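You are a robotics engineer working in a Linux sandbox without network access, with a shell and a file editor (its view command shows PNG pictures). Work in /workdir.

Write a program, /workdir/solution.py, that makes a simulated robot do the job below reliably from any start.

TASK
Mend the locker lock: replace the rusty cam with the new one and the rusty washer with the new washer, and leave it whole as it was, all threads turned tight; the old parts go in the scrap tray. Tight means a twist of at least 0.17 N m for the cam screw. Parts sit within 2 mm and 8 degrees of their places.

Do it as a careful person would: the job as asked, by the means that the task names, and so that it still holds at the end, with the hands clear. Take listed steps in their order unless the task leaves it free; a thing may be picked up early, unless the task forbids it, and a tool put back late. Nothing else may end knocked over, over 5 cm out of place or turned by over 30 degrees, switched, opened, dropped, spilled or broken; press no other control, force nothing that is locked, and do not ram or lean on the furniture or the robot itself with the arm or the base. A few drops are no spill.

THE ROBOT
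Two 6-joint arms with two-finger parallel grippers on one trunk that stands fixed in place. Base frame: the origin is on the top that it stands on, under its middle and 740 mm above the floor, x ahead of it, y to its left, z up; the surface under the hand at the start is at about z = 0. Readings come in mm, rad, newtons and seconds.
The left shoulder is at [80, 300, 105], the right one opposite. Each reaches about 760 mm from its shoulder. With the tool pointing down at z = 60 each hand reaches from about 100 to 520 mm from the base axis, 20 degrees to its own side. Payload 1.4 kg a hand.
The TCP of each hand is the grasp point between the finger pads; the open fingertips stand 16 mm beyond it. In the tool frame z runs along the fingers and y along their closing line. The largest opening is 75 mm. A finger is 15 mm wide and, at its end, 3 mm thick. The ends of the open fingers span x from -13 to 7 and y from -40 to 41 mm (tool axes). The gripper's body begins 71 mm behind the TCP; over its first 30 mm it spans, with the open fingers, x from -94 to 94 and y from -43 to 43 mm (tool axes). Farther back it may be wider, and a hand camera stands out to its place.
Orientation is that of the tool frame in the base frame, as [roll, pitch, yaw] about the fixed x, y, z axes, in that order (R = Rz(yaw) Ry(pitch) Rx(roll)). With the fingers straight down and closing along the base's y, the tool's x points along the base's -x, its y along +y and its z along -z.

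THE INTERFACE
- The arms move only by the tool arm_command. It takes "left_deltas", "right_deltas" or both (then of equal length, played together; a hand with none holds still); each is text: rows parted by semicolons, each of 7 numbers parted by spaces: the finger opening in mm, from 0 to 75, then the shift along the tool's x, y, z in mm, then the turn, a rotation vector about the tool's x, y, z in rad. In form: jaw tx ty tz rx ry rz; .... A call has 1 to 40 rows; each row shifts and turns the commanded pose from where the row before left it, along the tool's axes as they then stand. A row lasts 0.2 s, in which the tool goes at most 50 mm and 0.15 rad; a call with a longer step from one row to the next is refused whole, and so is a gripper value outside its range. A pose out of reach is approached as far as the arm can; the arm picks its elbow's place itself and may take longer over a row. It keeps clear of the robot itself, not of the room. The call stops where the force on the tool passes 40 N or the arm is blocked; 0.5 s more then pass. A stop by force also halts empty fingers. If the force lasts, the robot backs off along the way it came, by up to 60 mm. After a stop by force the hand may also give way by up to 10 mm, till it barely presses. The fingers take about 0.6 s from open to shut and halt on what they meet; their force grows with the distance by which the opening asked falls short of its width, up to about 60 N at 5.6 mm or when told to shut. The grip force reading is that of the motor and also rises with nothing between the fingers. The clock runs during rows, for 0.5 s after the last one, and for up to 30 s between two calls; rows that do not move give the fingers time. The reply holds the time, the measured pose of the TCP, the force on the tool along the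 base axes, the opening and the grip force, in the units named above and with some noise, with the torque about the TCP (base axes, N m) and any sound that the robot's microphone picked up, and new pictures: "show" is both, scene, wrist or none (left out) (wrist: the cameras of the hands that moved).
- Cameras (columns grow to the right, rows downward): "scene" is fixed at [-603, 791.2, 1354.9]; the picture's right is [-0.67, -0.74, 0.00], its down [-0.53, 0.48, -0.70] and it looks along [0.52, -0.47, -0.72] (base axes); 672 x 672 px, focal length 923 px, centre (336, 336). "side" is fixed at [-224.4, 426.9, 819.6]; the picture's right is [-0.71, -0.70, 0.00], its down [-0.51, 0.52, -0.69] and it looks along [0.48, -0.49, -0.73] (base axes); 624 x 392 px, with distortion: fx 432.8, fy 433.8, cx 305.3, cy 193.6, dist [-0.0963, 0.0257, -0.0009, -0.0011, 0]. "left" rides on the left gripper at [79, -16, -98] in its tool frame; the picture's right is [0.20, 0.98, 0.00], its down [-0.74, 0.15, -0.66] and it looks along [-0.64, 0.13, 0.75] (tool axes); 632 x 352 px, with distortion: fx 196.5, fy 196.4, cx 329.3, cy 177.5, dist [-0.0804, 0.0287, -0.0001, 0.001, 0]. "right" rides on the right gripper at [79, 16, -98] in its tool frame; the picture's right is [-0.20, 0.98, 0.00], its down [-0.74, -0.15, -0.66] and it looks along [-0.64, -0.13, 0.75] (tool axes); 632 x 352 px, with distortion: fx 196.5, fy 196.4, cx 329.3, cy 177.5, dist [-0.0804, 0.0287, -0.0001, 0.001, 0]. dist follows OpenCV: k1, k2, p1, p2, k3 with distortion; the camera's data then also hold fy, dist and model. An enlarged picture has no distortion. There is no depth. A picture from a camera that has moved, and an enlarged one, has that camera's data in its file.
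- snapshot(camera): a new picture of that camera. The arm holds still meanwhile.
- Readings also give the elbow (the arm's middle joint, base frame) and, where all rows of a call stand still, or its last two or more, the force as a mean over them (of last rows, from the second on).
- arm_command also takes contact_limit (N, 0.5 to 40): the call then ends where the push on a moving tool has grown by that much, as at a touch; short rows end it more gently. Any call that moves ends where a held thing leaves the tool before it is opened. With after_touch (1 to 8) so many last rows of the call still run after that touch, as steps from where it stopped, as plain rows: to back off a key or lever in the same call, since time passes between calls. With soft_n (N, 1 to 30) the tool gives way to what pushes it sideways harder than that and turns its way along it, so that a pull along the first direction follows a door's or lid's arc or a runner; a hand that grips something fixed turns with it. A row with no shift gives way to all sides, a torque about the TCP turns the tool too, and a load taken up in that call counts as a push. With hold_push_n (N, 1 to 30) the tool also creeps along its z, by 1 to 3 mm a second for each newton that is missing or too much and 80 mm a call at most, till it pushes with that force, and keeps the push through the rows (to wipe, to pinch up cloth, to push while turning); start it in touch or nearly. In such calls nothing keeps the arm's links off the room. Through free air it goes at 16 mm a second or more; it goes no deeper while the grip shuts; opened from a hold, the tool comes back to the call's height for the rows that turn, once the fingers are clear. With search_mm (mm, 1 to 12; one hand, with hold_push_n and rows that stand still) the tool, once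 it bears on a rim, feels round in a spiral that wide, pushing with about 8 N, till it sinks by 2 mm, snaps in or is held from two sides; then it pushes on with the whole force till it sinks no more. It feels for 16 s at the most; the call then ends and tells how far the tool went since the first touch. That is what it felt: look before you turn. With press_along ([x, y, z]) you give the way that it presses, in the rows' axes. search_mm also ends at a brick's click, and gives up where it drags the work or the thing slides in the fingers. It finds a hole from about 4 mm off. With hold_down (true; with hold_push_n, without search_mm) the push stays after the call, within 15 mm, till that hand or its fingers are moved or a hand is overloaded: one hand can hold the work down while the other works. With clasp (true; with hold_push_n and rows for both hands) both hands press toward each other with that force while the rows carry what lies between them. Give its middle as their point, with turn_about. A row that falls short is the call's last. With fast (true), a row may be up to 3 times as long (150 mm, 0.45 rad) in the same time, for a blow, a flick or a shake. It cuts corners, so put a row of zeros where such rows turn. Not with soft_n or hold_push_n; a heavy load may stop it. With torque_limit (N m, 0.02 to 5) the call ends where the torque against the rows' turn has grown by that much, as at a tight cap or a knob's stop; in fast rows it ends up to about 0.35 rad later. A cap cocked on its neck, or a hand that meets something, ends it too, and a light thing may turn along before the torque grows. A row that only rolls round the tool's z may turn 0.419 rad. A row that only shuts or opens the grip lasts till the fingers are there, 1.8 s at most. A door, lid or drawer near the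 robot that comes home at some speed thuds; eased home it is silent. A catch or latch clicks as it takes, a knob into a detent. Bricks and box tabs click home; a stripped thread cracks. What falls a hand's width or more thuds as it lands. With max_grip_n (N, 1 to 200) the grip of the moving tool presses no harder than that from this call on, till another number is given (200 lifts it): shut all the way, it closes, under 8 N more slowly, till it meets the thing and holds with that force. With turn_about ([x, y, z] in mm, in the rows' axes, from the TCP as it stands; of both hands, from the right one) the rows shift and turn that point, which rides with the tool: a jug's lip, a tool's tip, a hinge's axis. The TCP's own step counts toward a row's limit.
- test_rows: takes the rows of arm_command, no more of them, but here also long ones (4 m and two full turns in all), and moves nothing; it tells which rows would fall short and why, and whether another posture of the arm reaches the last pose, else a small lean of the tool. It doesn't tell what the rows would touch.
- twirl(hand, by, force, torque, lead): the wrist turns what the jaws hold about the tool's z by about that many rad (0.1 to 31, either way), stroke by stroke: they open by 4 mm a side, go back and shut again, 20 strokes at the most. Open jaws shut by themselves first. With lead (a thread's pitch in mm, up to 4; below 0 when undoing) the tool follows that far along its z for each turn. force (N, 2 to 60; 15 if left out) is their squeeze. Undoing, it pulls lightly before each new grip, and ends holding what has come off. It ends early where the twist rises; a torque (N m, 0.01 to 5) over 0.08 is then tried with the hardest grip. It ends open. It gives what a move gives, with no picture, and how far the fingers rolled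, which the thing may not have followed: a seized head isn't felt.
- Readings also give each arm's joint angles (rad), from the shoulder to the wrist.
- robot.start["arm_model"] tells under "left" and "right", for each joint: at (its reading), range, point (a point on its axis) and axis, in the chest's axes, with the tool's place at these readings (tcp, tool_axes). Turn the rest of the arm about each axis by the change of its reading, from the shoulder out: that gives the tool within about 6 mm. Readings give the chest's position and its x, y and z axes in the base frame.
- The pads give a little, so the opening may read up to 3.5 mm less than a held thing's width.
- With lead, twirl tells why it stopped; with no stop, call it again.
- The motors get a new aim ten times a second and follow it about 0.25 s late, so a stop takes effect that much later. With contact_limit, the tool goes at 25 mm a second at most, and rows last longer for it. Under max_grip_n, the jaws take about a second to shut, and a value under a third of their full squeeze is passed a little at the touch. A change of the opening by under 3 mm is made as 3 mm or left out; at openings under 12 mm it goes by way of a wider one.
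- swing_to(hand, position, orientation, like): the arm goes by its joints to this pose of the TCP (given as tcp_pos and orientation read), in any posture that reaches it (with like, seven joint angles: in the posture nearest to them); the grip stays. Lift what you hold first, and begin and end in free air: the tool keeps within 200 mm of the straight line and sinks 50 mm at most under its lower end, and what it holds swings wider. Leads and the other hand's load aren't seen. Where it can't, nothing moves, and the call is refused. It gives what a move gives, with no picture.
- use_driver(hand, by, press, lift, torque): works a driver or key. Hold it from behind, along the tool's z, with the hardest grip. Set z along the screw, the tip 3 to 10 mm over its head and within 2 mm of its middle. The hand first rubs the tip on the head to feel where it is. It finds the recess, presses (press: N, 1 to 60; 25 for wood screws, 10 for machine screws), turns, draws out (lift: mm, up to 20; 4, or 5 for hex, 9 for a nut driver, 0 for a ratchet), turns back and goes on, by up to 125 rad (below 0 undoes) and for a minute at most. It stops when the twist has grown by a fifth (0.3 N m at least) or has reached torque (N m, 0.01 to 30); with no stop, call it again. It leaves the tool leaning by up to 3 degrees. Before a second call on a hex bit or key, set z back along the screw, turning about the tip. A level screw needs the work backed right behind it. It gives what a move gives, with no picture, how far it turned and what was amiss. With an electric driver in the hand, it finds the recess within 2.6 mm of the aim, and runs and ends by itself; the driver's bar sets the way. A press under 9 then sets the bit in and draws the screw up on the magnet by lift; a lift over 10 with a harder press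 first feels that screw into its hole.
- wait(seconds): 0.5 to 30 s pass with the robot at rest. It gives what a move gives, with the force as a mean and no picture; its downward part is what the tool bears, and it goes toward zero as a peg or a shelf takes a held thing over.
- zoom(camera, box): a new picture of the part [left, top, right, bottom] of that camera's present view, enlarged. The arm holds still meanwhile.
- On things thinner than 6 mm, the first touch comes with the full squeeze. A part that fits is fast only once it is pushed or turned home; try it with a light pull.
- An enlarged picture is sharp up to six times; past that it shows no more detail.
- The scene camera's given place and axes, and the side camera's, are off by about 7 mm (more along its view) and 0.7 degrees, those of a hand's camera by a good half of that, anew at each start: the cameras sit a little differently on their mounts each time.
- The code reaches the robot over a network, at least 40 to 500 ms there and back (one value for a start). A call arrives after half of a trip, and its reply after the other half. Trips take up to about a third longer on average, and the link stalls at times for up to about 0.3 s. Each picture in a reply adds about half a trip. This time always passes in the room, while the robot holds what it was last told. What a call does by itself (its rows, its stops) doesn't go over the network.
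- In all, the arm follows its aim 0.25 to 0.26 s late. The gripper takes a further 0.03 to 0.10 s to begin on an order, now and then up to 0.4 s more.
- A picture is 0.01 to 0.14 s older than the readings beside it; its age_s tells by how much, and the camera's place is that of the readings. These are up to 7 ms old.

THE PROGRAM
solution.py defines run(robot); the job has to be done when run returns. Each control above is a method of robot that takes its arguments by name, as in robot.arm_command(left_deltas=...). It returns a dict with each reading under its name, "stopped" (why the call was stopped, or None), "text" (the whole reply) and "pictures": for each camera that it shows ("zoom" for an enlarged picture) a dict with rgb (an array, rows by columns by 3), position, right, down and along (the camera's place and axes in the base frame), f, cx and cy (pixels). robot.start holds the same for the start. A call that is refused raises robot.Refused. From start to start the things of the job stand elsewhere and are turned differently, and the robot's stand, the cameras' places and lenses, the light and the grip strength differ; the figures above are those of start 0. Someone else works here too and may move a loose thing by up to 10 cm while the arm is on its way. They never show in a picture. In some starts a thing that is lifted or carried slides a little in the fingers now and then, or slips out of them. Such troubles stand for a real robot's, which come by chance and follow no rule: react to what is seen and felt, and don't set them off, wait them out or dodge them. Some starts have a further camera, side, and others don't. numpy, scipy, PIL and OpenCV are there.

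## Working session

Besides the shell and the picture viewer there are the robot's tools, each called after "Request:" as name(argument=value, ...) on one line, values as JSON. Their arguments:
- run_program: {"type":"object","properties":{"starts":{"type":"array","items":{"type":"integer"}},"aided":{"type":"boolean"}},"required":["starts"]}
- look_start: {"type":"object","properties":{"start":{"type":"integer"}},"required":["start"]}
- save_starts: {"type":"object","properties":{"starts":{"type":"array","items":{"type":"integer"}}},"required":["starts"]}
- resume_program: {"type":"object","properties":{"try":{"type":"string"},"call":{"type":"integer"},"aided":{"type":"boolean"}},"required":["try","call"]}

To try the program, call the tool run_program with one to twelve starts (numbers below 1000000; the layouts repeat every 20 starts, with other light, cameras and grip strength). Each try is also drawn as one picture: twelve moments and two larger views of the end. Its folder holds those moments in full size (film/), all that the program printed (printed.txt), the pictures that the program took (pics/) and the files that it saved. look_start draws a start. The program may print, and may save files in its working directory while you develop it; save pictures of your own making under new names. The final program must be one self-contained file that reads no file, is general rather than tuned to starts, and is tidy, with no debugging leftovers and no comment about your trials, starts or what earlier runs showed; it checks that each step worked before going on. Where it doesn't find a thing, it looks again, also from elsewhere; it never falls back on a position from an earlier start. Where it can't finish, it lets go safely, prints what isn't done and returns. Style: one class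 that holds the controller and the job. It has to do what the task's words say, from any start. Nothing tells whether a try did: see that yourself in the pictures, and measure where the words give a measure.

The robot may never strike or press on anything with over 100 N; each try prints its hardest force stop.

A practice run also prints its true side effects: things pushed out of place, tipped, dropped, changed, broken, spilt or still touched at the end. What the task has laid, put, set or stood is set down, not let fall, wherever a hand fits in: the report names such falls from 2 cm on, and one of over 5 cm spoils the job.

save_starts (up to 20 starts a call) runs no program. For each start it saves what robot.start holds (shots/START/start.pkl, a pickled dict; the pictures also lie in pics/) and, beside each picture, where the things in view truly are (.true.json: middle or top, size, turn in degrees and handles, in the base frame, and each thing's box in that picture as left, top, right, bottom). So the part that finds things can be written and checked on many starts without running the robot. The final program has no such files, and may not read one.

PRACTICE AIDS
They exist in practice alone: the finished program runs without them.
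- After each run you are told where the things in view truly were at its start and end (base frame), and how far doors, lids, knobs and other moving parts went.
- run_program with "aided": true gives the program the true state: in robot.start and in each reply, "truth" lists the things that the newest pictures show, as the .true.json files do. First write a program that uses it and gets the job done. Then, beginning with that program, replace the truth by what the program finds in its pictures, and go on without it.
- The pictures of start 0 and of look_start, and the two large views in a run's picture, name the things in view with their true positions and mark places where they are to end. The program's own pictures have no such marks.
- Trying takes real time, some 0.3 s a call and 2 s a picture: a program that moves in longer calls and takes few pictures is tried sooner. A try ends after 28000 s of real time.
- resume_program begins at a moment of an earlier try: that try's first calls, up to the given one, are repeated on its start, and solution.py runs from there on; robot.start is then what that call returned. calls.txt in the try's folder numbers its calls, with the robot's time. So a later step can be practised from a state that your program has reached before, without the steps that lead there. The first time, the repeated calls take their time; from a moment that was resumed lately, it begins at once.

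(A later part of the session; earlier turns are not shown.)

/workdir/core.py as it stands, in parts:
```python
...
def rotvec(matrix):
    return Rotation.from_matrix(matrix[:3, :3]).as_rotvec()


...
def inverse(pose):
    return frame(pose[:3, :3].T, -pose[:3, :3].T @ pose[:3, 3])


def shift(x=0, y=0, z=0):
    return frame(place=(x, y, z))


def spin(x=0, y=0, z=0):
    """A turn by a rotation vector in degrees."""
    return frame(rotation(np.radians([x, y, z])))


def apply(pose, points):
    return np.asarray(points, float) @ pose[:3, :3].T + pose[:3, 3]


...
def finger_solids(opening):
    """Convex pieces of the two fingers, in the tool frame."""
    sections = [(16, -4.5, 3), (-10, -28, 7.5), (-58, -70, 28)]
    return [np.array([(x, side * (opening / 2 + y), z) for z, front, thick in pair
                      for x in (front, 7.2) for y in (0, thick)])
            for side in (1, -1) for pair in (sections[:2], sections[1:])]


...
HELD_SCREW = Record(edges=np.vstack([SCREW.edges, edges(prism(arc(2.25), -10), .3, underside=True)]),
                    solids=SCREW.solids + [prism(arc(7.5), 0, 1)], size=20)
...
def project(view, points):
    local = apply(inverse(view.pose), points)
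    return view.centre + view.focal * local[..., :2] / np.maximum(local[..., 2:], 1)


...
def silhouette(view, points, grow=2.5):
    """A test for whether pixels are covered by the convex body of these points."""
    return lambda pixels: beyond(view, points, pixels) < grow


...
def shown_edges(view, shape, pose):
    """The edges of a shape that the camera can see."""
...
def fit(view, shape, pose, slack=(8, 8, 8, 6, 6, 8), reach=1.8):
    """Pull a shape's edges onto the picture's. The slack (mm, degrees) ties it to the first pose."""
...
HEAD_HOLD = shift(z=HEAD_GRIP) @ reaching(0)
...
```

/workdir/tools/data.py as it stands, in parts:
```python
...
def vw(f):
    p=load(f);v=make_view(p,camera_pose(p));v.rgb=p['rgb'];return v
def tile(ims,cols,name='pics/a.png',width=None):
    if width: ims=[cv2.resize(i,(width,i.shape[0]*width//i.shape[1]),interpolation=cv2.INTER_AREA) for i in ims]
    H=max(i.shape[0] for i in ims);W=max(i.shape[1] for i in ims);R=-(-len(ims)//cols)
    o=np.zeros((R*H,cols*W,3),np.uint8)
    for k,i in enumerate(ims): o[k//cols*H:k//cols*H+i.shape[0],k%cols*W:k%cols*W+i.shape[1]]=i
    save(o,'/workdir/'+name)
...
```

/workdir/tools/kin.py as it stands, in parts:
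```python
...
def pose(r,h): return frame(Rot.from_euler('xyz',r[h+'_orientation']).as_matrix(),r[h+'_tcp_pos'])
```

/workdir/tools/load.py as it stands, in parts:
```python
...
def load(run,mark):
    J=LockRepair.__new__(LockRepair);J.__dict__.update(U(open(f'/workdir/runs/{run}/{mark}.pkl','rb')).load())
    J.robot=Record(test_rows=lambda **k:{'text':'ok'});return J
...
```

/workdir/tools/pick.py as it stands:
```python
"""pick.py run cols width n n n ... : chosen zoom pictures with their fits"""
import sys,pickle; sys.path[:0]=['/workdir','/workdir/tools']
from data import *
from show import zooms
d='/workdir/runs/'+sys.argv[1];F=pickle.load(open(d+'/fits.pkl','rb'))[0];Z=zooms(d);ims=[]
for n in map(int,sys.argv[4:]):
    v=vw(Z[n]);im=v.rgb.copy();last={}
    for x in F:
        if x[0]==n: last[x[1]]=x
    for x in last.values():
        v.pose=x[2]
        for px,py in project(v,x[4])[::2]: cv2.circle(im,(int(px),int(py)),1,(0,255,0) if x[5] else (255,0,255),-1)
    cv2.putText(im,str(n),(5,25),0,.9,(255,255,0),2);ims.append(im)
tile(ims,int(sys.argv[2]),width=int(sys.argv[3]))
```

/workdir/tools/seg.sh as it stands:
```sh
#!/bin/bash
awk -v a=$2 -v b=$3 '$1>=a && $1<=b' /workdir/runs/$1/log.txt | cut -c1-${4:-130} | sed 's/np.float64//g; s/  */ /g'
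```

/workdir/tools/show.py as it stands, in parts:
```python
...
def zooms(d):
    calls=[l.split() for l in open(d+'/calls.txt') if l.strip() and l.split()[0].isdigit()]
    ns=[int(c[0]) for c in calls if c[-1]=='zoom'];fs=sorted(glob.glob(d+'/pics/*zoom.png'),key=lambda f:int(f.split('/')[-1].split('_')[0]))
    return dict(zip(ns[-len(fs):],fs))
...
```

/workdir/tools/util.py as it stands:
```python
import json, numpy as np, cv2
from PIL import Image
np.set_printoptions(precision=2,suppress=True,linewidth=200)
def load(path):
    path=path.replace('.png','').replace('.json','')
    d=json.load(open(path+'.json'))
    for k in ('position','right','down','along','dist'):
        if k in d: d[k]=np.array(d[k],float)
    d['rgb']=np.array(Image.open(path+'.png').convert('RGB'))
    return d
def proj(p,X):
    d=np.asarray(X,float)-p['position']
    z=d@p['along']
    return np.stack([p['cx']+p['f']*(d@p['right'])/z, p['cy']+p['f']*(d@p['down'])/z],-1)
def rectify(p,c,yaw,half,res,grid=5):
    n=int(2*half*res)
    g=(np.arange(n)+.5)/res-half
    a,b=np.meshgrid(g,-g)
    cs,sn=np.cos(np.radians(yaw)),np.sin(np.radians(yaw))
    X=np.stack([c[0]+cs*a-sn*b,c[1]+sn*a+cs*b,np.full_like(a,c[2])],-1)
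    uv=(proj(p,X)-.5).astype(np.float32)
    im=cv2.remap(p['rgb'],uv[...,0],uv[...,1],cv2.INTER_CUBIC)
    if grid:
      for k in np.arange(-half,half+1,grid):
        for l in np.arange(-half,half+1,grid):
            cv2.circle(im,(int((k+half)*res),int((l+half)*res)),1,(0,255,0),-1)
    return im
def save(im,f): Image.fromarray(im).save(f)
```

View /workdir/pics/a.png

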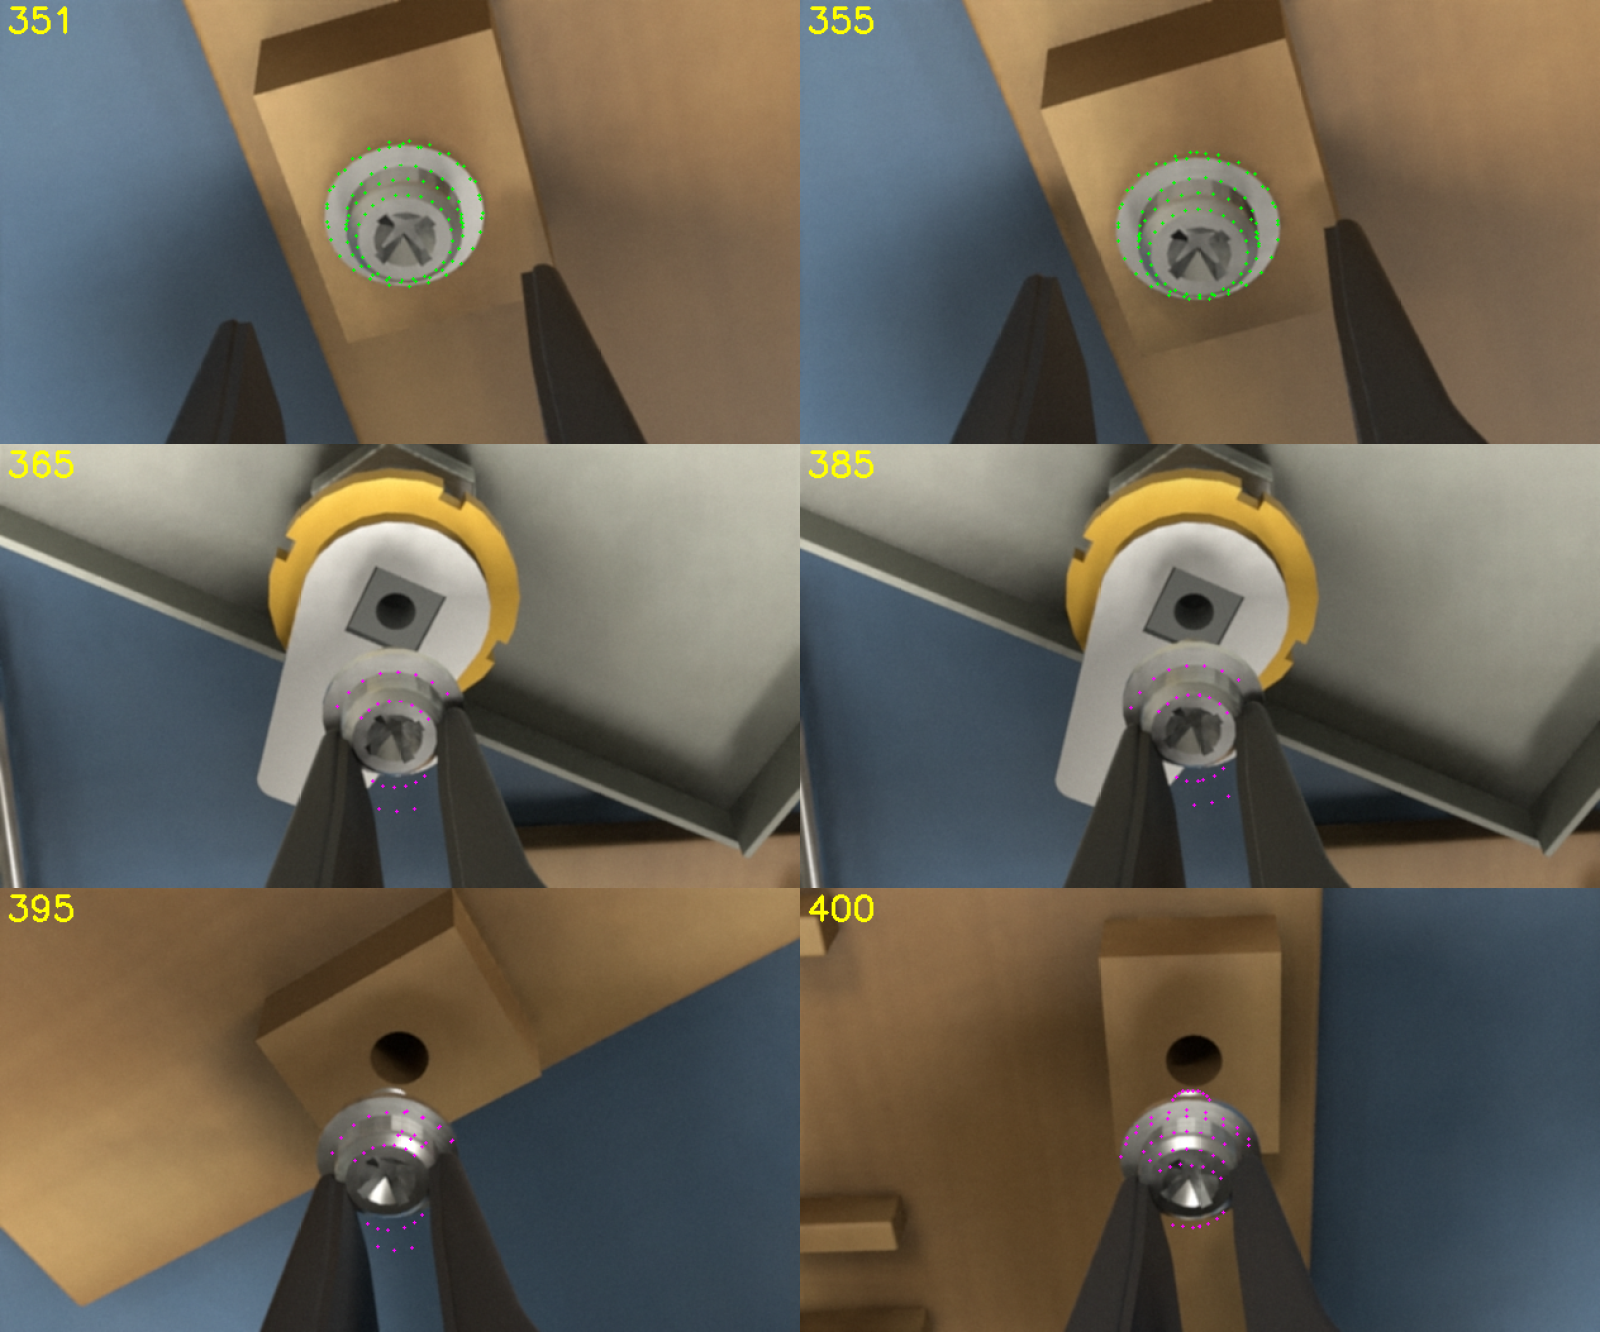

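```bash
cd /workdir && cat tools/data.py | head -60; cat tools/load.py; cat tools/show.py; python3 tools/pick.py 063_start126 2 800 149 365
```

```text
import sys,json,glob,pickle; sys.path[:0]=['/workdir','/workdir/tools']
import numpy as np,cv2
from util import load,save
import core
from core import *
def shots(run='019',starts=range(10)):
    out=[]
    for s in starts:
        d=f'/workdir/runs/{run}_start{s}'
        L=json.load(open(f'/workdir/shots/{s}/pics/000_scene.true.json'))['things']
        for c in ('side','left','right'): L+=json.load(open(f'/workdir/shots/{s}/pics/000_{c}.true.json'))['things']
        truth={t['name']:t for t in L}
        for f,(tag,h,T,w) in zip(sorted(glob.glob(d+'/pics/*zoom.png')),json.load(open(d+'/tags.json'))):
            out.append(Record(start=s,file=f,tag=tag,hand=h,pose=np.array(T),width=w,truth=truth))
    return out
def vw(f):
    p=load(f);v=make_view(p,camera_pose(p));v.rgb=p['rgb'];return v
def tile(ims,cols,name='pics/a.png',width=None):
    if width: ims=[cv2.resize(i,(width,i.shape[0]*width//i.shape[1]),interpolation=cv2.INTER_AREA) for i in ims]
    H=max(i.shape[0] for i in ims);W=max(i.shape[1] for i in ims);R=-(-len(ims)//cols)
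    o=np.zeros((R*H,cols*W,3),np.uint8)
    for k,i in enumerate(ims): o[k//cols*H:k//cols*H+i.shape[0],k%cols*W:k%cols*W+i.shape[1]]=i
    save(o,'/workdir/'+name)
def overlay(v,items,k=2,crop=None):
    im=cv2.resize(v.rgb,None,fx=k,fy=k,interpolation=cv2.INTER_CUBIC)
    for (sh,T),c in zip(items,[(0,255,0),(255,0,255),(0,255,255),(255,255,0)]):
        for x,y in project(v,apply(T,shown_edges(v,sh,T)[:,:3])): cv2.circle(im,(int(x*k),int(y*k)),1,c,-1)
    if crop is not None:
        x,y=(project(v,crop[0])*k).astype(int);r=int(crop[1]*k*v.focal/np.linalg.norm(crop[0]-v.pose[:3,3]))
        im=cv2.resize(np.pad(im,((r,r),(r,r),(0,0)))[max(y,0):y+2*r,max(x,0):x+2*r],(480,480))
    return im
import sys,pickle,types,glob; sys.path[:0]=['/workdir','/workdir/tools']
from core import *
np.set_printoptions(precision=1,suppress=True,linewidth=200)
class U(pickle.Unpickler):
    def find_class(s,m,n):
        try: return super().find_class(m,n)
        except Exception: return types.SimpleNamespace
def load(run,mark):
    J=LockRepair.__new__(LockRepair);J.__dict__.update(U(open(f'/workdir/runs/{run}/{mark}.pkl','rb')).load())
    J.robot=Record(test_rows=lambda **k:{'text':'ok'});return J
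def gaps(J,hand,pose,opening,name):
    points=apply(pose,hand_points(opening));o=[]
    for i,(into,half,radius) in enumerate(J.obstacles(hand,name)):
        local=apply(into,points);beside=np.linalg.norm(np.maximum(np.abs(local[:,:2])-half,0),axis=1)-radius
        inside=np.minimum((np.abs(local[:,:2])-half).max(1),0);g=np.maximum(beside+inside,local[:,2])
        if g.min()<2: o.append((i,round(g.min(),1),hand_points(opening)[g.argmin()].round().tolist()))
    return o
"""show.py run_dir first_call last_call [cols width] : zoom pictures with their fits"""
import sys,pickle,glob; sys.path[:0]=['/workdir','/workdir/tools']
from data import *
def zooms(d):
    calls=[l.split() for l in open(d+'/calls.txt') if l.strip() and l.split()[0].isdigit()]
    ns=[int(c[0]) for c in calls if c[-1]=='zoom'];fs=sorted(glob.glob(d+'/pics/*zoom.png'),key=lambda f:int(f.split('/')[-1].split('_')[0]))
    return dict(zip(ns[-len(fs):],fs))
if __name__=='__main__':
    d=sys.argv[1];a,b=int(sys.argv[2]),int(sys.argv[3]);cols=int(sys.argv[4]) if len(sys.argv)>4 else 3;w=int(sys.argv[5]) if len(sys.argv)>5 else 500
    F=pickle.load(open(d+'/fits.pkl','rb'))[0];ims=[]
    for n,f in zooms(d).items():
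        if not a<=n<=b: continue
        v=vw(f);im=v.rgb.copy();last={}
        for x in F:
            if x[0]==n: last[x[1]]=x
        for x in last.values():
            if len(sys.argv)>6: break
            v.pose=x[2]
            for px,py in project(v,x[4]): cv2.circle(im,(int(px),int(py)),1,(0,255,0) if x[5] else (255,0,255),-1)
        cv2.putText(im,str(n),(5,25),0,.9,(255,255,0),2);ims.append(im)
    tile(ims,cols,width=w)
```

View /workdir/pics/a.png

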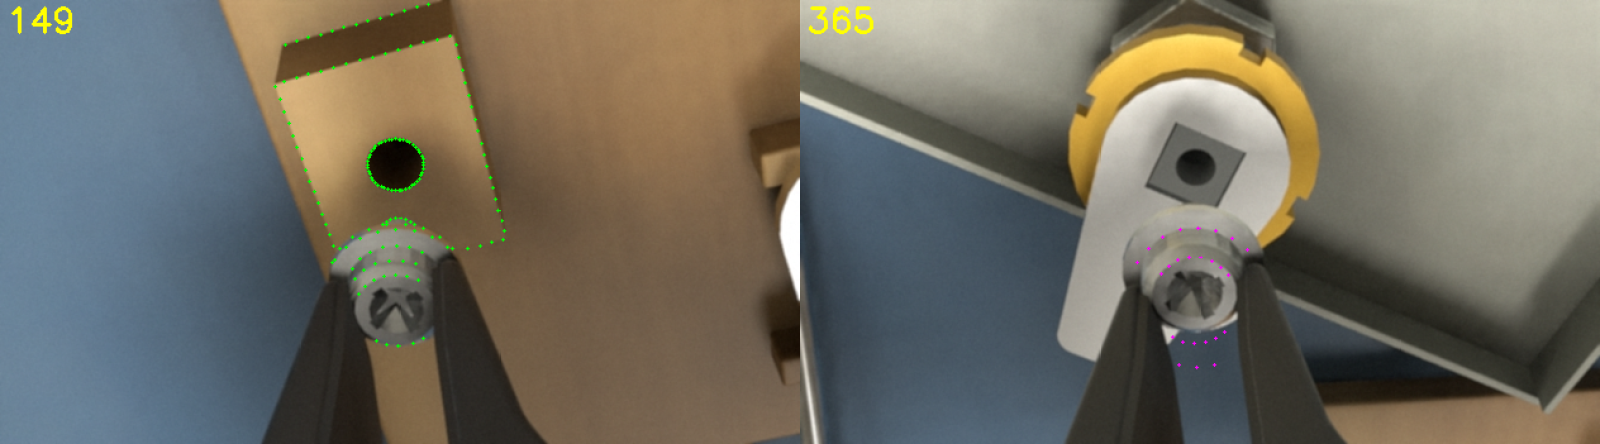

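```bash
cd /workdir && cat > /tmp/hs.py <<'EOF'
import sys,pickle; sys.path[:0]=['/workdir','/workdir/tools']
from data import *
from show import zooms
from load import load as loadJ
np.set_printoptions(precision=1,suppress=True,linewidth=200)
run=sys.argv[1]
d='/workdir/runs/'+run;F=pickle.load(open(d+'/fits.pkl','rb'))[0];Z=zooms(d)
J=loadJ(run,'get_ready');h=J.right
ims=[]
for n in map(int,sys.argv[2:]):
    x=[x for x in F if x[0]==n][0]
    v=vw(Z[n]);v.pose=x[2];pose=v.pose@inverse(h.mount)
    v.screens=[silhouette(v,apply(pose,s),4) for s in finger_solids(9.1)]
    res=[]
    for xx in np.arange(-6,6.1,.75):
      for z in (1,0,-1,-2,-3):
        for tilt in (0,-9,9,-18,18):
            st=pose@inverse(HEAD_HOLD)@shift(xx,0,2.5+z)@spin(y=tilt)@shift(z=-2.5)
            f=fit(v,HELD_SCREW,st,slack=(1,1,.5,1,4,.01),reach=.5)
            res.append((f.score,f.share,f.pose))
    res.sort(key=lambda r:-r[0])
    for s,sh,p in res[:5]:
        l=inverse(pose@inverse(HEAD_HOLD))@p
        print(n,round(s,2),round(sh,2),l[:3,3],np.degrees(rotvec(l)))
    im=v.rgb.copy()
    for px,py in project(v,apply(res[0][2],shown_edges(v,HELD_SCREW,res[0][2])[:,:3])): cv2.circle(im,(int(px),int(py)),1,(0,255,0),-1)
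    ims.append(im)
tile(ims,2,width=800)
EOF
time python3 /tmp/hs.py 063_start126 149 365 395 400
```

```text
149 0.75 0.34 [-2.6  0.3  0.3] [ 0.3  1.2 -0. ]
149 0.75 0.34 [-3.   0.4  1. ] [0.3 1.  0. ]
149 0.74 0.34 [-2.6  0.3  0.2] [0.3 1.1 0. ]
149 0.74 0.34 [-3.   0.4  1.1] [ 0.4  1.1 -0. ]
149 0.73 0.34 [-2.5  0.3  0.2] [0.3 1.  0. ]
365 0.59 0.4 [-5.6  0.3  1.1] [-0.4  0.3 -0. ]
365 0.59 0.4 [-5.6  0.3  1.1] [-0.4  0.1 -0. ]
365 0.57 0.42 [-5.7  0.3  1. ] [-0.7  3.1  0.1]
365 0.57 0.4 [-5.1  0.2  0.3] [-0.4  0.4 -0. ]
365 0.56 0.42 [-5.7  0.3  1.1] [-0.9  2.5 -0. ]
395 0.7 0.41 [-5.9  0.4  1.3] [ 0.2  1.5 -0. ]
395 0.69 0.41 [-5.9  0.4  1.3] [0.4 1.4 0. ]
395 0.65 0.41 [-5.4  0.2  0.3] [ 0.1  1.6 -0. ]
395 0.64 0.42 [-4.6 -0.  -1.1] [-0.2  1.9 -0. ]
395 0.64 0.42 [-4.2 -0.1 -1.9] [-0.2  1.9 -0. ]
400 0.71 0.42 [-5.9  0.3  1.2] [-0.2  1.8 -0. ]
400 0.68 0.42 [-5.5  0.2  0.6] [-0.1  1.9 -0. ]
400 0.65 0.39 [-5.5  0.3  0.9] [ 0.1 -1.1 -0. ]
400 0.65 0.39 [-5.5  0.3  0.9] [ 0.2 -1.3  0. ]
400 0.64 0.42 [-4.2 -0.2 -2.1] [-0.3  1.9  0. ]
real	0m45.728s
user	0m45.794s
sys	0m0.087s
```

View /workdir/pics/a.png

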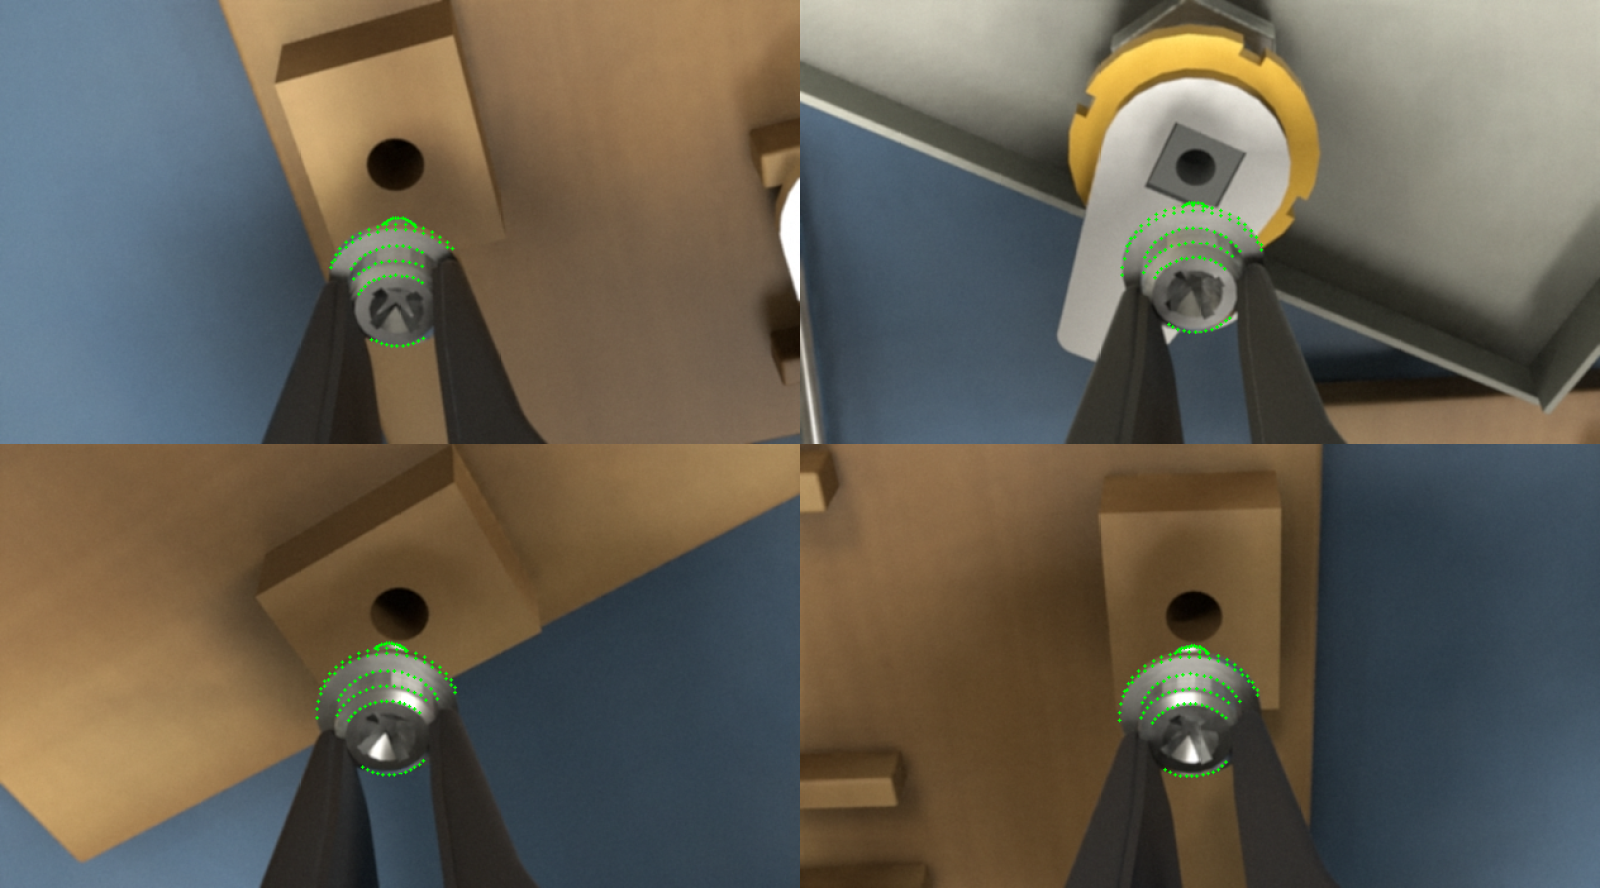

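```bash
cd /workdir && cat > /tmp/hx.py <<'EOF'
import sys,pickle,glob; sys.path[:0]=['/workdir','/workdir/tools']
from core import *
from load import load as loadJ
np.set_printoptions(precision=1,suppress=True,linewidth=200)
for d in sorted(glob.glob('/workdir/runs/06[023]_start*')):
    run=d.split('/')[-1]
    try: F=pickle.load(open(d+'/fits.pkl','rb'))[0];h=loadJ(run,'get_ready').right
    except Exception as e: continue
    out=[];last=-99
    for x in F:
        if x[1]=='HELD_SCREW' and x[5]:
            pose=x[2]@inverse(h.mount);l=inverse(pose@inverse(HEAD_HOLD))@x[3]
            if x[0]-last>12: out.append('%d:(%.1f %.1f t%.0f)'%(x[0],l[0,3],l[2,3],np.degrees(rotvec(l))[1]))
            last=x[0]
    print(run,(h.mount-h.stated_mount)[:3,3],' '.join(out))
EOF
python3 /tmp/hx.py
```

```text
060_start81 [ 5.2 -1.2 -5.2] 1140:(-0.6 0.1 t-0) 1247:(0.6 0.0 t-2)
060_start82 [ 4.3 -0.3 -1.9] 
060_start83 [ 0.4 -2.5 -0.4] 414:(-1.2 0.1 t-0)
060_start84 [ 4.9 -1.3 -1.6] 180:(-1.9 0.1 t0) 391:(-0.4 0.0 t-1)
060_start85 [-1.7  1.8  0.7] 136:(-2.5 0.0 t1) 424:(-0.1 0.0 t-0)
060_start86 [ 4.4 -1.5 -5.4] 145:(-0.5 0.1 t0)
060_start87 [  6.5   0.8 -10.5] 449:(-1.7 0.0 t0)
060_start89 [ 5.   2.6 -3.3] 337:(-2.2 0.0 t-0)
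060_start90 [ 2.1 -0.2  1. ] 344:(-2.6 0.0 t-1)
060_start91 [-0.7 -3.1  0.1] 255:(-0.0 0.1 t0)
060_start93 [-0.9  4.3 -2.8] 148:(-2.3 0.0 t1)
060_start96 [ 0.6 -1.4 -2.7] 140:(-1.2 0.1 t-0) 325:(-1.1 0.0 t-1)
062_start101 [ 5.5 -0.9 -1.1] 351:(-0.8 0.1 t-1)
062_start102 [-1.3 -1.4  2. ] 137:(-1.4 0.0 t4) 344:(2.1 -0.0 t-1)
062_start106 [-3.4 -3.6  4.2] 147:(-1.7 0.1 t0) 725:(0.4 0.0 t-0)
062_start107 [-2.4 -4.3 11.6] 459:(-2.2 0.1 t-1)
062_start111 [-2.1  0.3 -4.3] 330:(-3.3 -1.6 t2)
062_start113 [ 1.3 -0.7  1.2] 159:(-1.9 0.1 t0) 403:(-2.8 0.0 t1)
062_start118 [-6.8  0.2  3.3] 216:(-1.7 0.1 t0) 347:(0.9 -0.0 t-2)
062_start119 [ 5.6  0.2 -2.6] 369:(-1.8 0.0 t0)
063_start121 [ 5.6 -2.6 -2.5] 459:(-1.3 0.1 t-0) 559:(1.3 -0.0 t-5)
063_start122 [ 3.8  2.9 -2.6] 139:(-0.5 0.1 t0) 325:(0.4 0.0 t-1)
063_start123 [ 6.9  2.4 -3.2] 323:(-2.5 0.0 t-1)
063_start125 [-0.7  0.5 -2.3] 136:(-0.1 0.1 t0) 866:(0.5 0.0 t1)
063_start126 [-6.   0.3  4.2] 149:(-2.5 0.1 t1)
063_start127 [ 0.7  1.4 -2.6] 580:(-1.2 0.0 t1)
063_start128 [ 3.8  0.1 -2. ] 259:(-0.9 0.1 t-0) 483:(-1.2 0.1 t-2)
063_start131 [ 4.2  1.  -1.4] 314:(-1.9 0.1 t-0) 399:(-1.9 0.1 t-0)
063_start133 [ 0.1  2.8 -2.2] 144:(-1.6 0.1 t0) 456:(0.8 -0.0 t-1) 540:(0.6 -0.0 t0)
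063_start139 [-0.9 -3.4 -1.2] 244:(-0.9 0.0 t-0) 380:(-1.4 -0.0 t-0)
```

```bash
cd /workdir && grep -a "MARK" runs/063_start127/log.txt; awk '/MARK scrap_rusty_washer/{f=1} f' runs/063_start127/log.txt | cut -c1-150 | sed 's/np.float64//g; s/  */ /g' | head -150
```

```text
40 MARK get_ready 52.5
136 MARK unscrew 281.9
166 MARK scrap_rusty_cam 339.2
222 MARK scrap_rusty_washer 446.0
603 MARK park_screw 819.9
222 MARK scrap_rusty_washer 446.0
223 plan left cost 84.5 h150 l44 open 46 slack 15
226 fit WASHER OK 0.80 0.72 [ 87.6 -13.86 11.38] yaw 45.1 [-16.4 0.6]
227 fit BOARD OK 0.85 0.28 [152.49 44.23 11.77] yaw 86.5 [-1.5 0.2]
228 plan left cost 91.4 h135 l37 open 46 slack 8
230 fit WASHER OK 0.82 0.72 [ 90.22 -12.37 11.98] yaw 44.8 [-17.1 0.6]
232 trim True 2 [-1.1 -0.2 -8.3] -> [-0.12 -0.69 -1. ] [-1.1 -0.4 0.2]
233 fit WASHER OK 0.81 0.72 [ 90.42 -12.56 11.87] yaw 45.1 [-17.2 0.7]
241 trim False 8 [ 0.3 -2.9 -6.5] -> [-0.98 -0.49 -3.59] [-1.5 -0.1 0.2]
241 pick ['.', 'new washer'] -> False w 45.9 9.5 t 480.2
243 fit WASHER OK 0.82 0.73 [ 95.54 -12.52 6.94] yaw 44.8 [-17.3 0.2]
243 find ['left', 'new washer'] -> w 45.9 9.5 t 482.2
260 plan left cost 114.7 h135 l37 open 46 slack 15
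262 fit WASHER OK 0.84 0.72 [ 90.21 -13.94 10.62] yaw 44.8 [-17. 1.1]
263 fit BOARD OK 0.93 0.29 [157.15 43.46 11.8 ] yaw 85.7 [-0.3 -0.1]
264 plan left cost 97.0 h135 l37 open 46 slack 8
266 fit WASHER OK 0.82 0.72 [ 91.29 -13.2 11.5 ] yaw 45.0 [-17.1 0.9]
278 trim False 12 [ -5.1 -4.1 -14.4] -> [ 0.36 -2.57 -4.09] [-2. -0.5 0.5]
278 pick ['.', 'new washer'] -> False w 45.9 9.5 t 511.0
280 fit WASHER OK 0.82 0.73 [ 95.56 -11.97 7.29] yaw 44.8 [-17.3 0. ]
280 find ['left', 'new washer'] -> w 45.9 9.5 t 513.0
296 plan left cost 110.8 h135 l37 open 46 slack 15
298 fit WASHER OK 0.85 0.72 [ 90.46 -14.27 10.59] yaw 44.8 [-17. 1.1]
299 fit BOARD OK 0.93 0.29 [157.27 43.59 11.98] yaw 85.7 [-0.3 -0.1]
300 plan left cost 105.9 h135 l37 open 46 slack 8
302 fit WASHER OK 0.83 0.72 [ 91.18 -13.19 11.65] yaw 45.0 [-17.1 0.8]
314 trim False 12 [ -5.3 -2.8 -14.6] -> [-0.2 -2.51 -4.62] [-1.8 -0.3 0.4]
314 pick ['.', 'new washer'] -> False w 45.9 9.5 t 541.3
316 fit WASHER OK 0.83 0.73 [ 95.93 -12.84 7.5 ] yaw 44.5 [-17.3 0.2]
316 find ['left', 'new washer'] -> w 45.9 9.5 t 543.3
332 plan left cost 115.3 h150 l37 open 46 slack 15
334 fit WASHER OK 0.82 0.73 [ 88.5 -14.57 11.55] yaw 45.2 [-16.4 1.3]
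335 fit BOARD OK 0.87 0.29 [150.05 43.02 8.89] yaw 87.9 [-3.6 2.6]
336 plan left cost 111.1 h150 l44 open 46 slack 8
338 fit WASHER OK 0.81 0.72 [ 88.84 -13.42 10.58] yaw 44.6 [-16.1 0.4]
350 trim False 12 [ -4.8 -3.3 -16.2] -> [ 0.07 -3.04 -3.45] [-1.2 -0.3 0.4]
350 pick ['.', 'new washer'] -> False w 45.9 9.5 t 573.6
352 fit WASHER OK 0.80 0.73 [ 88.67 -11.41 7. ] yaw 44.3 [-16.1 -0.3]
352 find ['left', 'new washer'] -> w 45.9 9.5 t 575.6
368 plan left cost 120.9 h135 l44 open 46 slack 15
370 fit WASHER OK 0.82 0.72 [ 89.96 -11.82 9.88] yaw 44.2 [-17.1 0.3]
371 fit BOARD OK 0.80 0.28 [155.7 45.78 10.24] yaw 86.3 [-0.1 -0.1]
372 plan left cost 115.4 h150 l44 open 46 slack 8
374 fit WASHER OK 0.80 0.72 [ 89.52 -13.14 10.42] yaw 44.8 [-16.3 0.3]
386 trim False 12 [ -4.9 -6.3 -13.5] -> [ 0.07 -2.49 -3.89] [-1.6 -0.3 0.6]
386 pick ['.', 'new washer'] -> False w 45.9 9.5 t 604.4
388 fit WASHER OK 0.83 0.73 [ 89.79 -11.27 6.75] yaw 44.3 [-16.2 -0.4]
388 find ['left', 'new washer'] -> w 45.9 9.5 t 606.4
404 plan left cost 126.4 h135 l37 open 46 slack 15
406 fit WASHER OK 0.85 0.72 [ 90.56 -13.32 10.81] yaw 131.9 [-17.2 1. ]
407 fit BOARD OK 0.91 0.28 [157.41 44.4 12.02] yaw 85.7 [-0.2 -0.2]
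408 plan left cost 123.4 h135 l37 open 46 slack 8
410 fit WASHER OK 0.83 0.72 [ 91.51 -12.8 11.69] yaw 45.1 [-17.1 0.8]
422 trim False 12 [ -4.4 -5. -14.1] -> [ 0.53 -3.17 -4.63] [-1.9 -0.8 0.5]
422 pick ['.', 'new washer'] -> False w 45.9 9.5 t 635.6
424 fit WASHER OK 0.81 0.73 [ 96. -12.69 7.26] yaw 44.6 [-17.4 0.1]
424 find ['left', 'new washer'] -> w 45.9 9.5 t 637.9
441 plan left cost 142.3 h135 l37 open 46 slack 15
443 fit WASHER OK 0.85 0.72 [ 90.6 -14.17 10.79] yaw 45.1 [-17.2 1.1]
444 fit BOARD OK 0.92 0.30 [157.38 43.57 11.79] yaw 85.7 [-0.3 -0.1]
445 plan left cost 125.7 h165 l44 open 46 slack 8
447 fit WASHER OK 0.81 0.72 [ 86.93 -14.64 11.01] yaw 45.1 [-15.6 0.9]
449 fit WASHER OK 0.80 0.72 [ 87.67 -13.98 10.78] yaw 44.8 [-15.3 0.8]
461 trim False 12 [ -4.4 -5.6 -14.1] -> [ 0.04 -2.77 -5.28] [-1.5 -0.1 0.7]
461 pick ['.', 'new washer'] -> False w 45.6 9.5 t 671.7
463 fit WASHER OK 0.81 0.73 [ 84.62 -17.02 9.24] yaw 44.4 [-15.4 0.3]
463 find ['left', 'new washer'] -> w 45.6 9.5 t 674.0
479 plan left cost 141.3 h135 l37 open 46 slack 15
481 fit WASHER OK 0.85 0.72 [ 89.82 -13.05 11.2 ] yaw 44.7 [-17.1 1. ]
482 fit BOARD OK 0.64 0.27 [158.53 43.77 6.62] yaw 84.4 [5.8 1.6]
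483 plan left cost 130.6 h165 l44 open 46 slack 8
485 fit WASHER OK 0.82 0.72 [ 87.48 -14.69 11.27] yaw 44.7 [-15.5 0.9]
487 fit WASHER OK 0.80 0.72 [ 87.1 -14. 10.65] yaw 44.7 [-15.3 0.8]
499 trim False 12 [ -5.1 -5.6 -15. ] -> [ 0.11 -2.99 -5.3 ] [-1.9 -0.3 0.8]
499 pick ['.', 'new washer'] -> False w 45.6 9.5 t 707.8
501 fit WASHER OK 0.79 0.73 [ 84.55 -17.06 9.08] yaw 45.0 [-15.5 0.3]
501 find ['left', 'new washer'] -> w 45.6 9.5 t 710.0
517 plan left cost 145.9 h150 l44 open 46 slack 15
519 fit WASHER OK 0.80 0.73 [ 87.92 -12.97 10.83] yaw 132.1 [-16.3 0.5]
520 fit BOARD NO 0.68 0.24 [158.86 42.07 4.18] yaw 83.3 [4.3 1.8]
521 plan left cost 138.1 h135 l37 open 46 slack 8
523 fit WASHER OK 0.84 0.72 [ 90.46 -12.27 11.51] yaw 44.8 [-17. 0.6]
535 trim False 12 [ -4.2 -2.9 -15.5] -> [ 0.36 -3.73 -4.88] [-1.9 -0.6 0.5]
535 pick ['.', 'new washer'] -> False w 45.6 9.5 t 739.1
537 fit WASHER OK 0.82 0.73 [ 95.89 -12.3 7.17] yaw 44.9 [-17.3 0.1]
537 find ['left', 'new washer'] -> w 45.6 9.5 t 741.2
553 plan left cost 145.3 h150 l37 open 46 slack 15
555 fit WASHER OK 0.82 0.73 [ 88.98 -15.28 11.57] yaw 45.4 [-16.5 1.4]
556 fit BOARD OK 0.75 0.29 [153.2 41.25 5.42] yaw 85.4 [1.3 3.1]
557 plan left cost 140.6 h150 l44 open 46 slack 8
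559 fit WASHER OK 0.78 0.72 [ 89.17 -13.08 10.57] yaw 44.8 [-16.1 0.4]
571 trim False 12 [ -5.6 -2.9 -16.6] -> [-0.08 -2.2 -5.09] [-0.8 -0.4 0.4]
571 pick ['.', 'new washer'] -> False w 45.6 9.5 t 771.8
573 fit WASHER OK 0.81 0.73 [ 89.59 -10.7 6.25] yaw 131.7 [-16.1 -0.6]
573 find ['left', 'new washer'] -> w 45.6 9.5 t 773.8
UNFINISHED the new washer can't be picked up ['run', 'go', '<lambda>', 'run', 'f', 'fit_new', 'fetch']
578 fit BOARD OK 0.88 0.58 [162.18 37.31 7.22] yaw 83.0 [-0.9 -0.8]
580 fit HELD_SCREW OK 0.68 0.34 [193.27 28.43 46.76] yaw 84.2 [-0.3 1. ]
580 fit BLOCK OK 0.89 0.58 [194.06 30.74 22.88] yaw 82.8 [-1.1 -0.9]
582 fit HELD_SCREW OK 0.67 0.34 [192.04 28.1 39.4 ] yaw 84.4 [-1.1 -0.7]
582 fit BLOCK OK 0.86 0.46 [193.69 31.47 22.05] yaw 82.7 [-1.3 -0.8]
584 trim True 2 [ 1.4 3.2 -4.4] -> [0.08 0.2 0.45] [ 0.1 -0.4 0. ]
585 fit BLOCK OK 0.85 0.40 [193.55 31.33 22.33] yaw 82.6 [-1.5 -0.7]
585 tip [-0.7 0.6 2.3]
586 trim True 1 [ 0.6 0.7 -1.1] -> [-0.95 -1.26 -0.67] [-0.2 -0.5 -0.5]
587 fit BLOCK OK 0.85 0.46 [193.67 31.32 22.2 ] yaw 82.5 [-1.7 -0.7]
587 tip [ 0.6 -0.1 1.9]
588 trim True 1 [-0.3 -0.6 -0.8] -> [-1.18 -0.95 -0.6 ] [-0.1 -0.7 -0.6]
589 fit BLOCK OK 0.83 0.45 [193.82 31.24 22.15] yaw 82.4 [-1.8 -0.7]
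589 tip [ 0.5 -0.2 1.8]
590 trim True 1 [-0.3 -0.4 -1.5] -> [-0.92 -0.55 -0.39] [ 0.1 -0.9 -0.4]
591 fit BLOCK OK 0.85 0.40 [193.84 31.21 21.82] yaw 82.3 [-1.9 -0.6]
591 tip [0.1 0.1 0.7]
592 trim True 1 [-0.1 -0.1 -1.5] -> [-1.18 -0.75 -1.31] [-0. -1. -0.6]
593 fit BLOCK OK 0.84 0.36 [193.91 30.64 22.81] yaw 82.7 [-1.5 -0.8]
593 tip [ 0.7 -0.3 -0.7]
594 trim True 1 [-0.4 -0.7 -1.5] -> [-0.68 -1.14 -1.51] [ 0.2 -0.5 -0.4]
595 fit BLOCK OK 0.84 0.33 [193.78 30.34 23. ] yaw 82.9 [-0.9 -1. ]
595 tip [ 0.7 -0.2 -1.2]
596 trim True 1 [-0.2 -0.7 -1.5] -> [-0.71 -1.33 -1.78] [ 0.5 0. -0.4]
597 fit BLOCK OK 0.86 0.33 [193.64 30.06 23.45] yaw 83.0 [-0.4 -1.1]
597 tip [ 0.8 -0.3 -1.7]
598 trim True 1 [-0.2 -0.9 -1.5] -> [-0.87 -1.41 -1.43] [ 0.6 0.4 -0.2]
599 fit BLOCK OK 0.85 0.33 [193.77 29.73 23.61] yaw 83.1 [-0.2 -1.2]
599 tip [ 0.8 -0.3 -2.2]
599 lower_screw ['.', '.', (84.36)] -> True w 55.6 9.5 t 814.4
603 let_go ['right', 24] -> w 55.6 24.3 t 819.9
603 MARK park_screw 819.9
605 withdraw [] -> w 55.6 34.3 t 827.0
```

```bash
cd /workdir && for r in 060_start87 062_start107; do echo == $r; awk '/MARK scrap_rusty_washer/{f=1} f{print} /MARK fit_new_new_washer/{exit}' runs/$r/log.txt | grep -a "plan\|pick\|trim False\|seat\|lay_down\|STOP" | cut -c1-120 | sed 's/np.float64//g; s/  */ /g' | head -30; done; python3 tools/pick.py 063_start127 2 800 226 227 233 243 263 266; ls runs/063_start127/film
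```

```text
== 060_start87
224 plan None
225 plan left cost 83.6 h150 l44 open 46 slack 15
229 plan left cost 93.3 h150 l44 open 46 slack 8
244 pick ['.', 'new washer'] -> True w 30.4 9.0 t 464.2
244 seat ['left'] -> False w 30.4 9.0 t 464.2
253 lay_down ['left', 'board'] -> True w 42.6 9.0 t 481.3
272 plan left cost 25.2 h225 l15 open 46 slack 15
276 plan left cost 33.3 h60 l15 open 39 slack 8
293 pick ['.', 'new washer'] -> True w 30.5 9.0 t 519.8
331 trim False 1 [ 1.8 0. -1.5] -> [-1.57 1.35 -4.09] [ 2.1 3.9 -0.7]
388 seat ['left'] -> True w 44.5 9.0 t 626.2
== 062_start107
233 plan left cost 84.9 h150 l44 open 46 slack 15
237 plan left cost 95.9 h150 l44 open 46 slack 8
253 pick ['.', 'new washer'] -> True w 30.8 9.0 t 473.2
253 seat ['left'] -> False w 30.8 9.0 t 473.2
262 lay_down ['left', 'board'] -> True w 41.8 9.0 t 490.4
281 plan left cost 26.0 h165 l15 open 39 slack 15
285 plan left cost 32.3 h45 l15 open 46 slack 8
309 pick ['.', 'new washer'] -> True w 30.8 9.0 t 534.6
340 trim False 1 [ 1.3 -1.3 0.1] -> [-1.68 3.12 -3.43] [16.7 15.6 -0.3]
342 trim False 1 [-1.6 2.6 -3.9] -> [-1.84 2.68 -3.52] [16.7 15.4 -0.6]
344 trim False 1 [-1.8 2.2 -3.8] -> [-1.65 2.67 -3.31] [16.7 15.4 -0.7]
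346 trim False 1 [-1.7 2.2 -3.5] -> [-2.46 2.27 -3.51] [16.6 15.4 -0.8]
348 trim False 1 [-2.6 1.7 -3.5] -> [-2.18 2.37 -3.49] [16.7 15.5 -0.9]
369 trim False 1 [-0.6 0.1 -1.1] -> [0.55 0.42 4.11] [-1.5 -1.1 -0.4]
378 seat ['left'] -> True w 43.6 9.0 t 614.6
00_0s.png
01_28s.png
02_68s.png
03_100s.png
04_132s.png
05_188s.png
06_239s.png
07_352s.png
08_441s.png
09_551s.png
10_759s.png
11_827s.png
```

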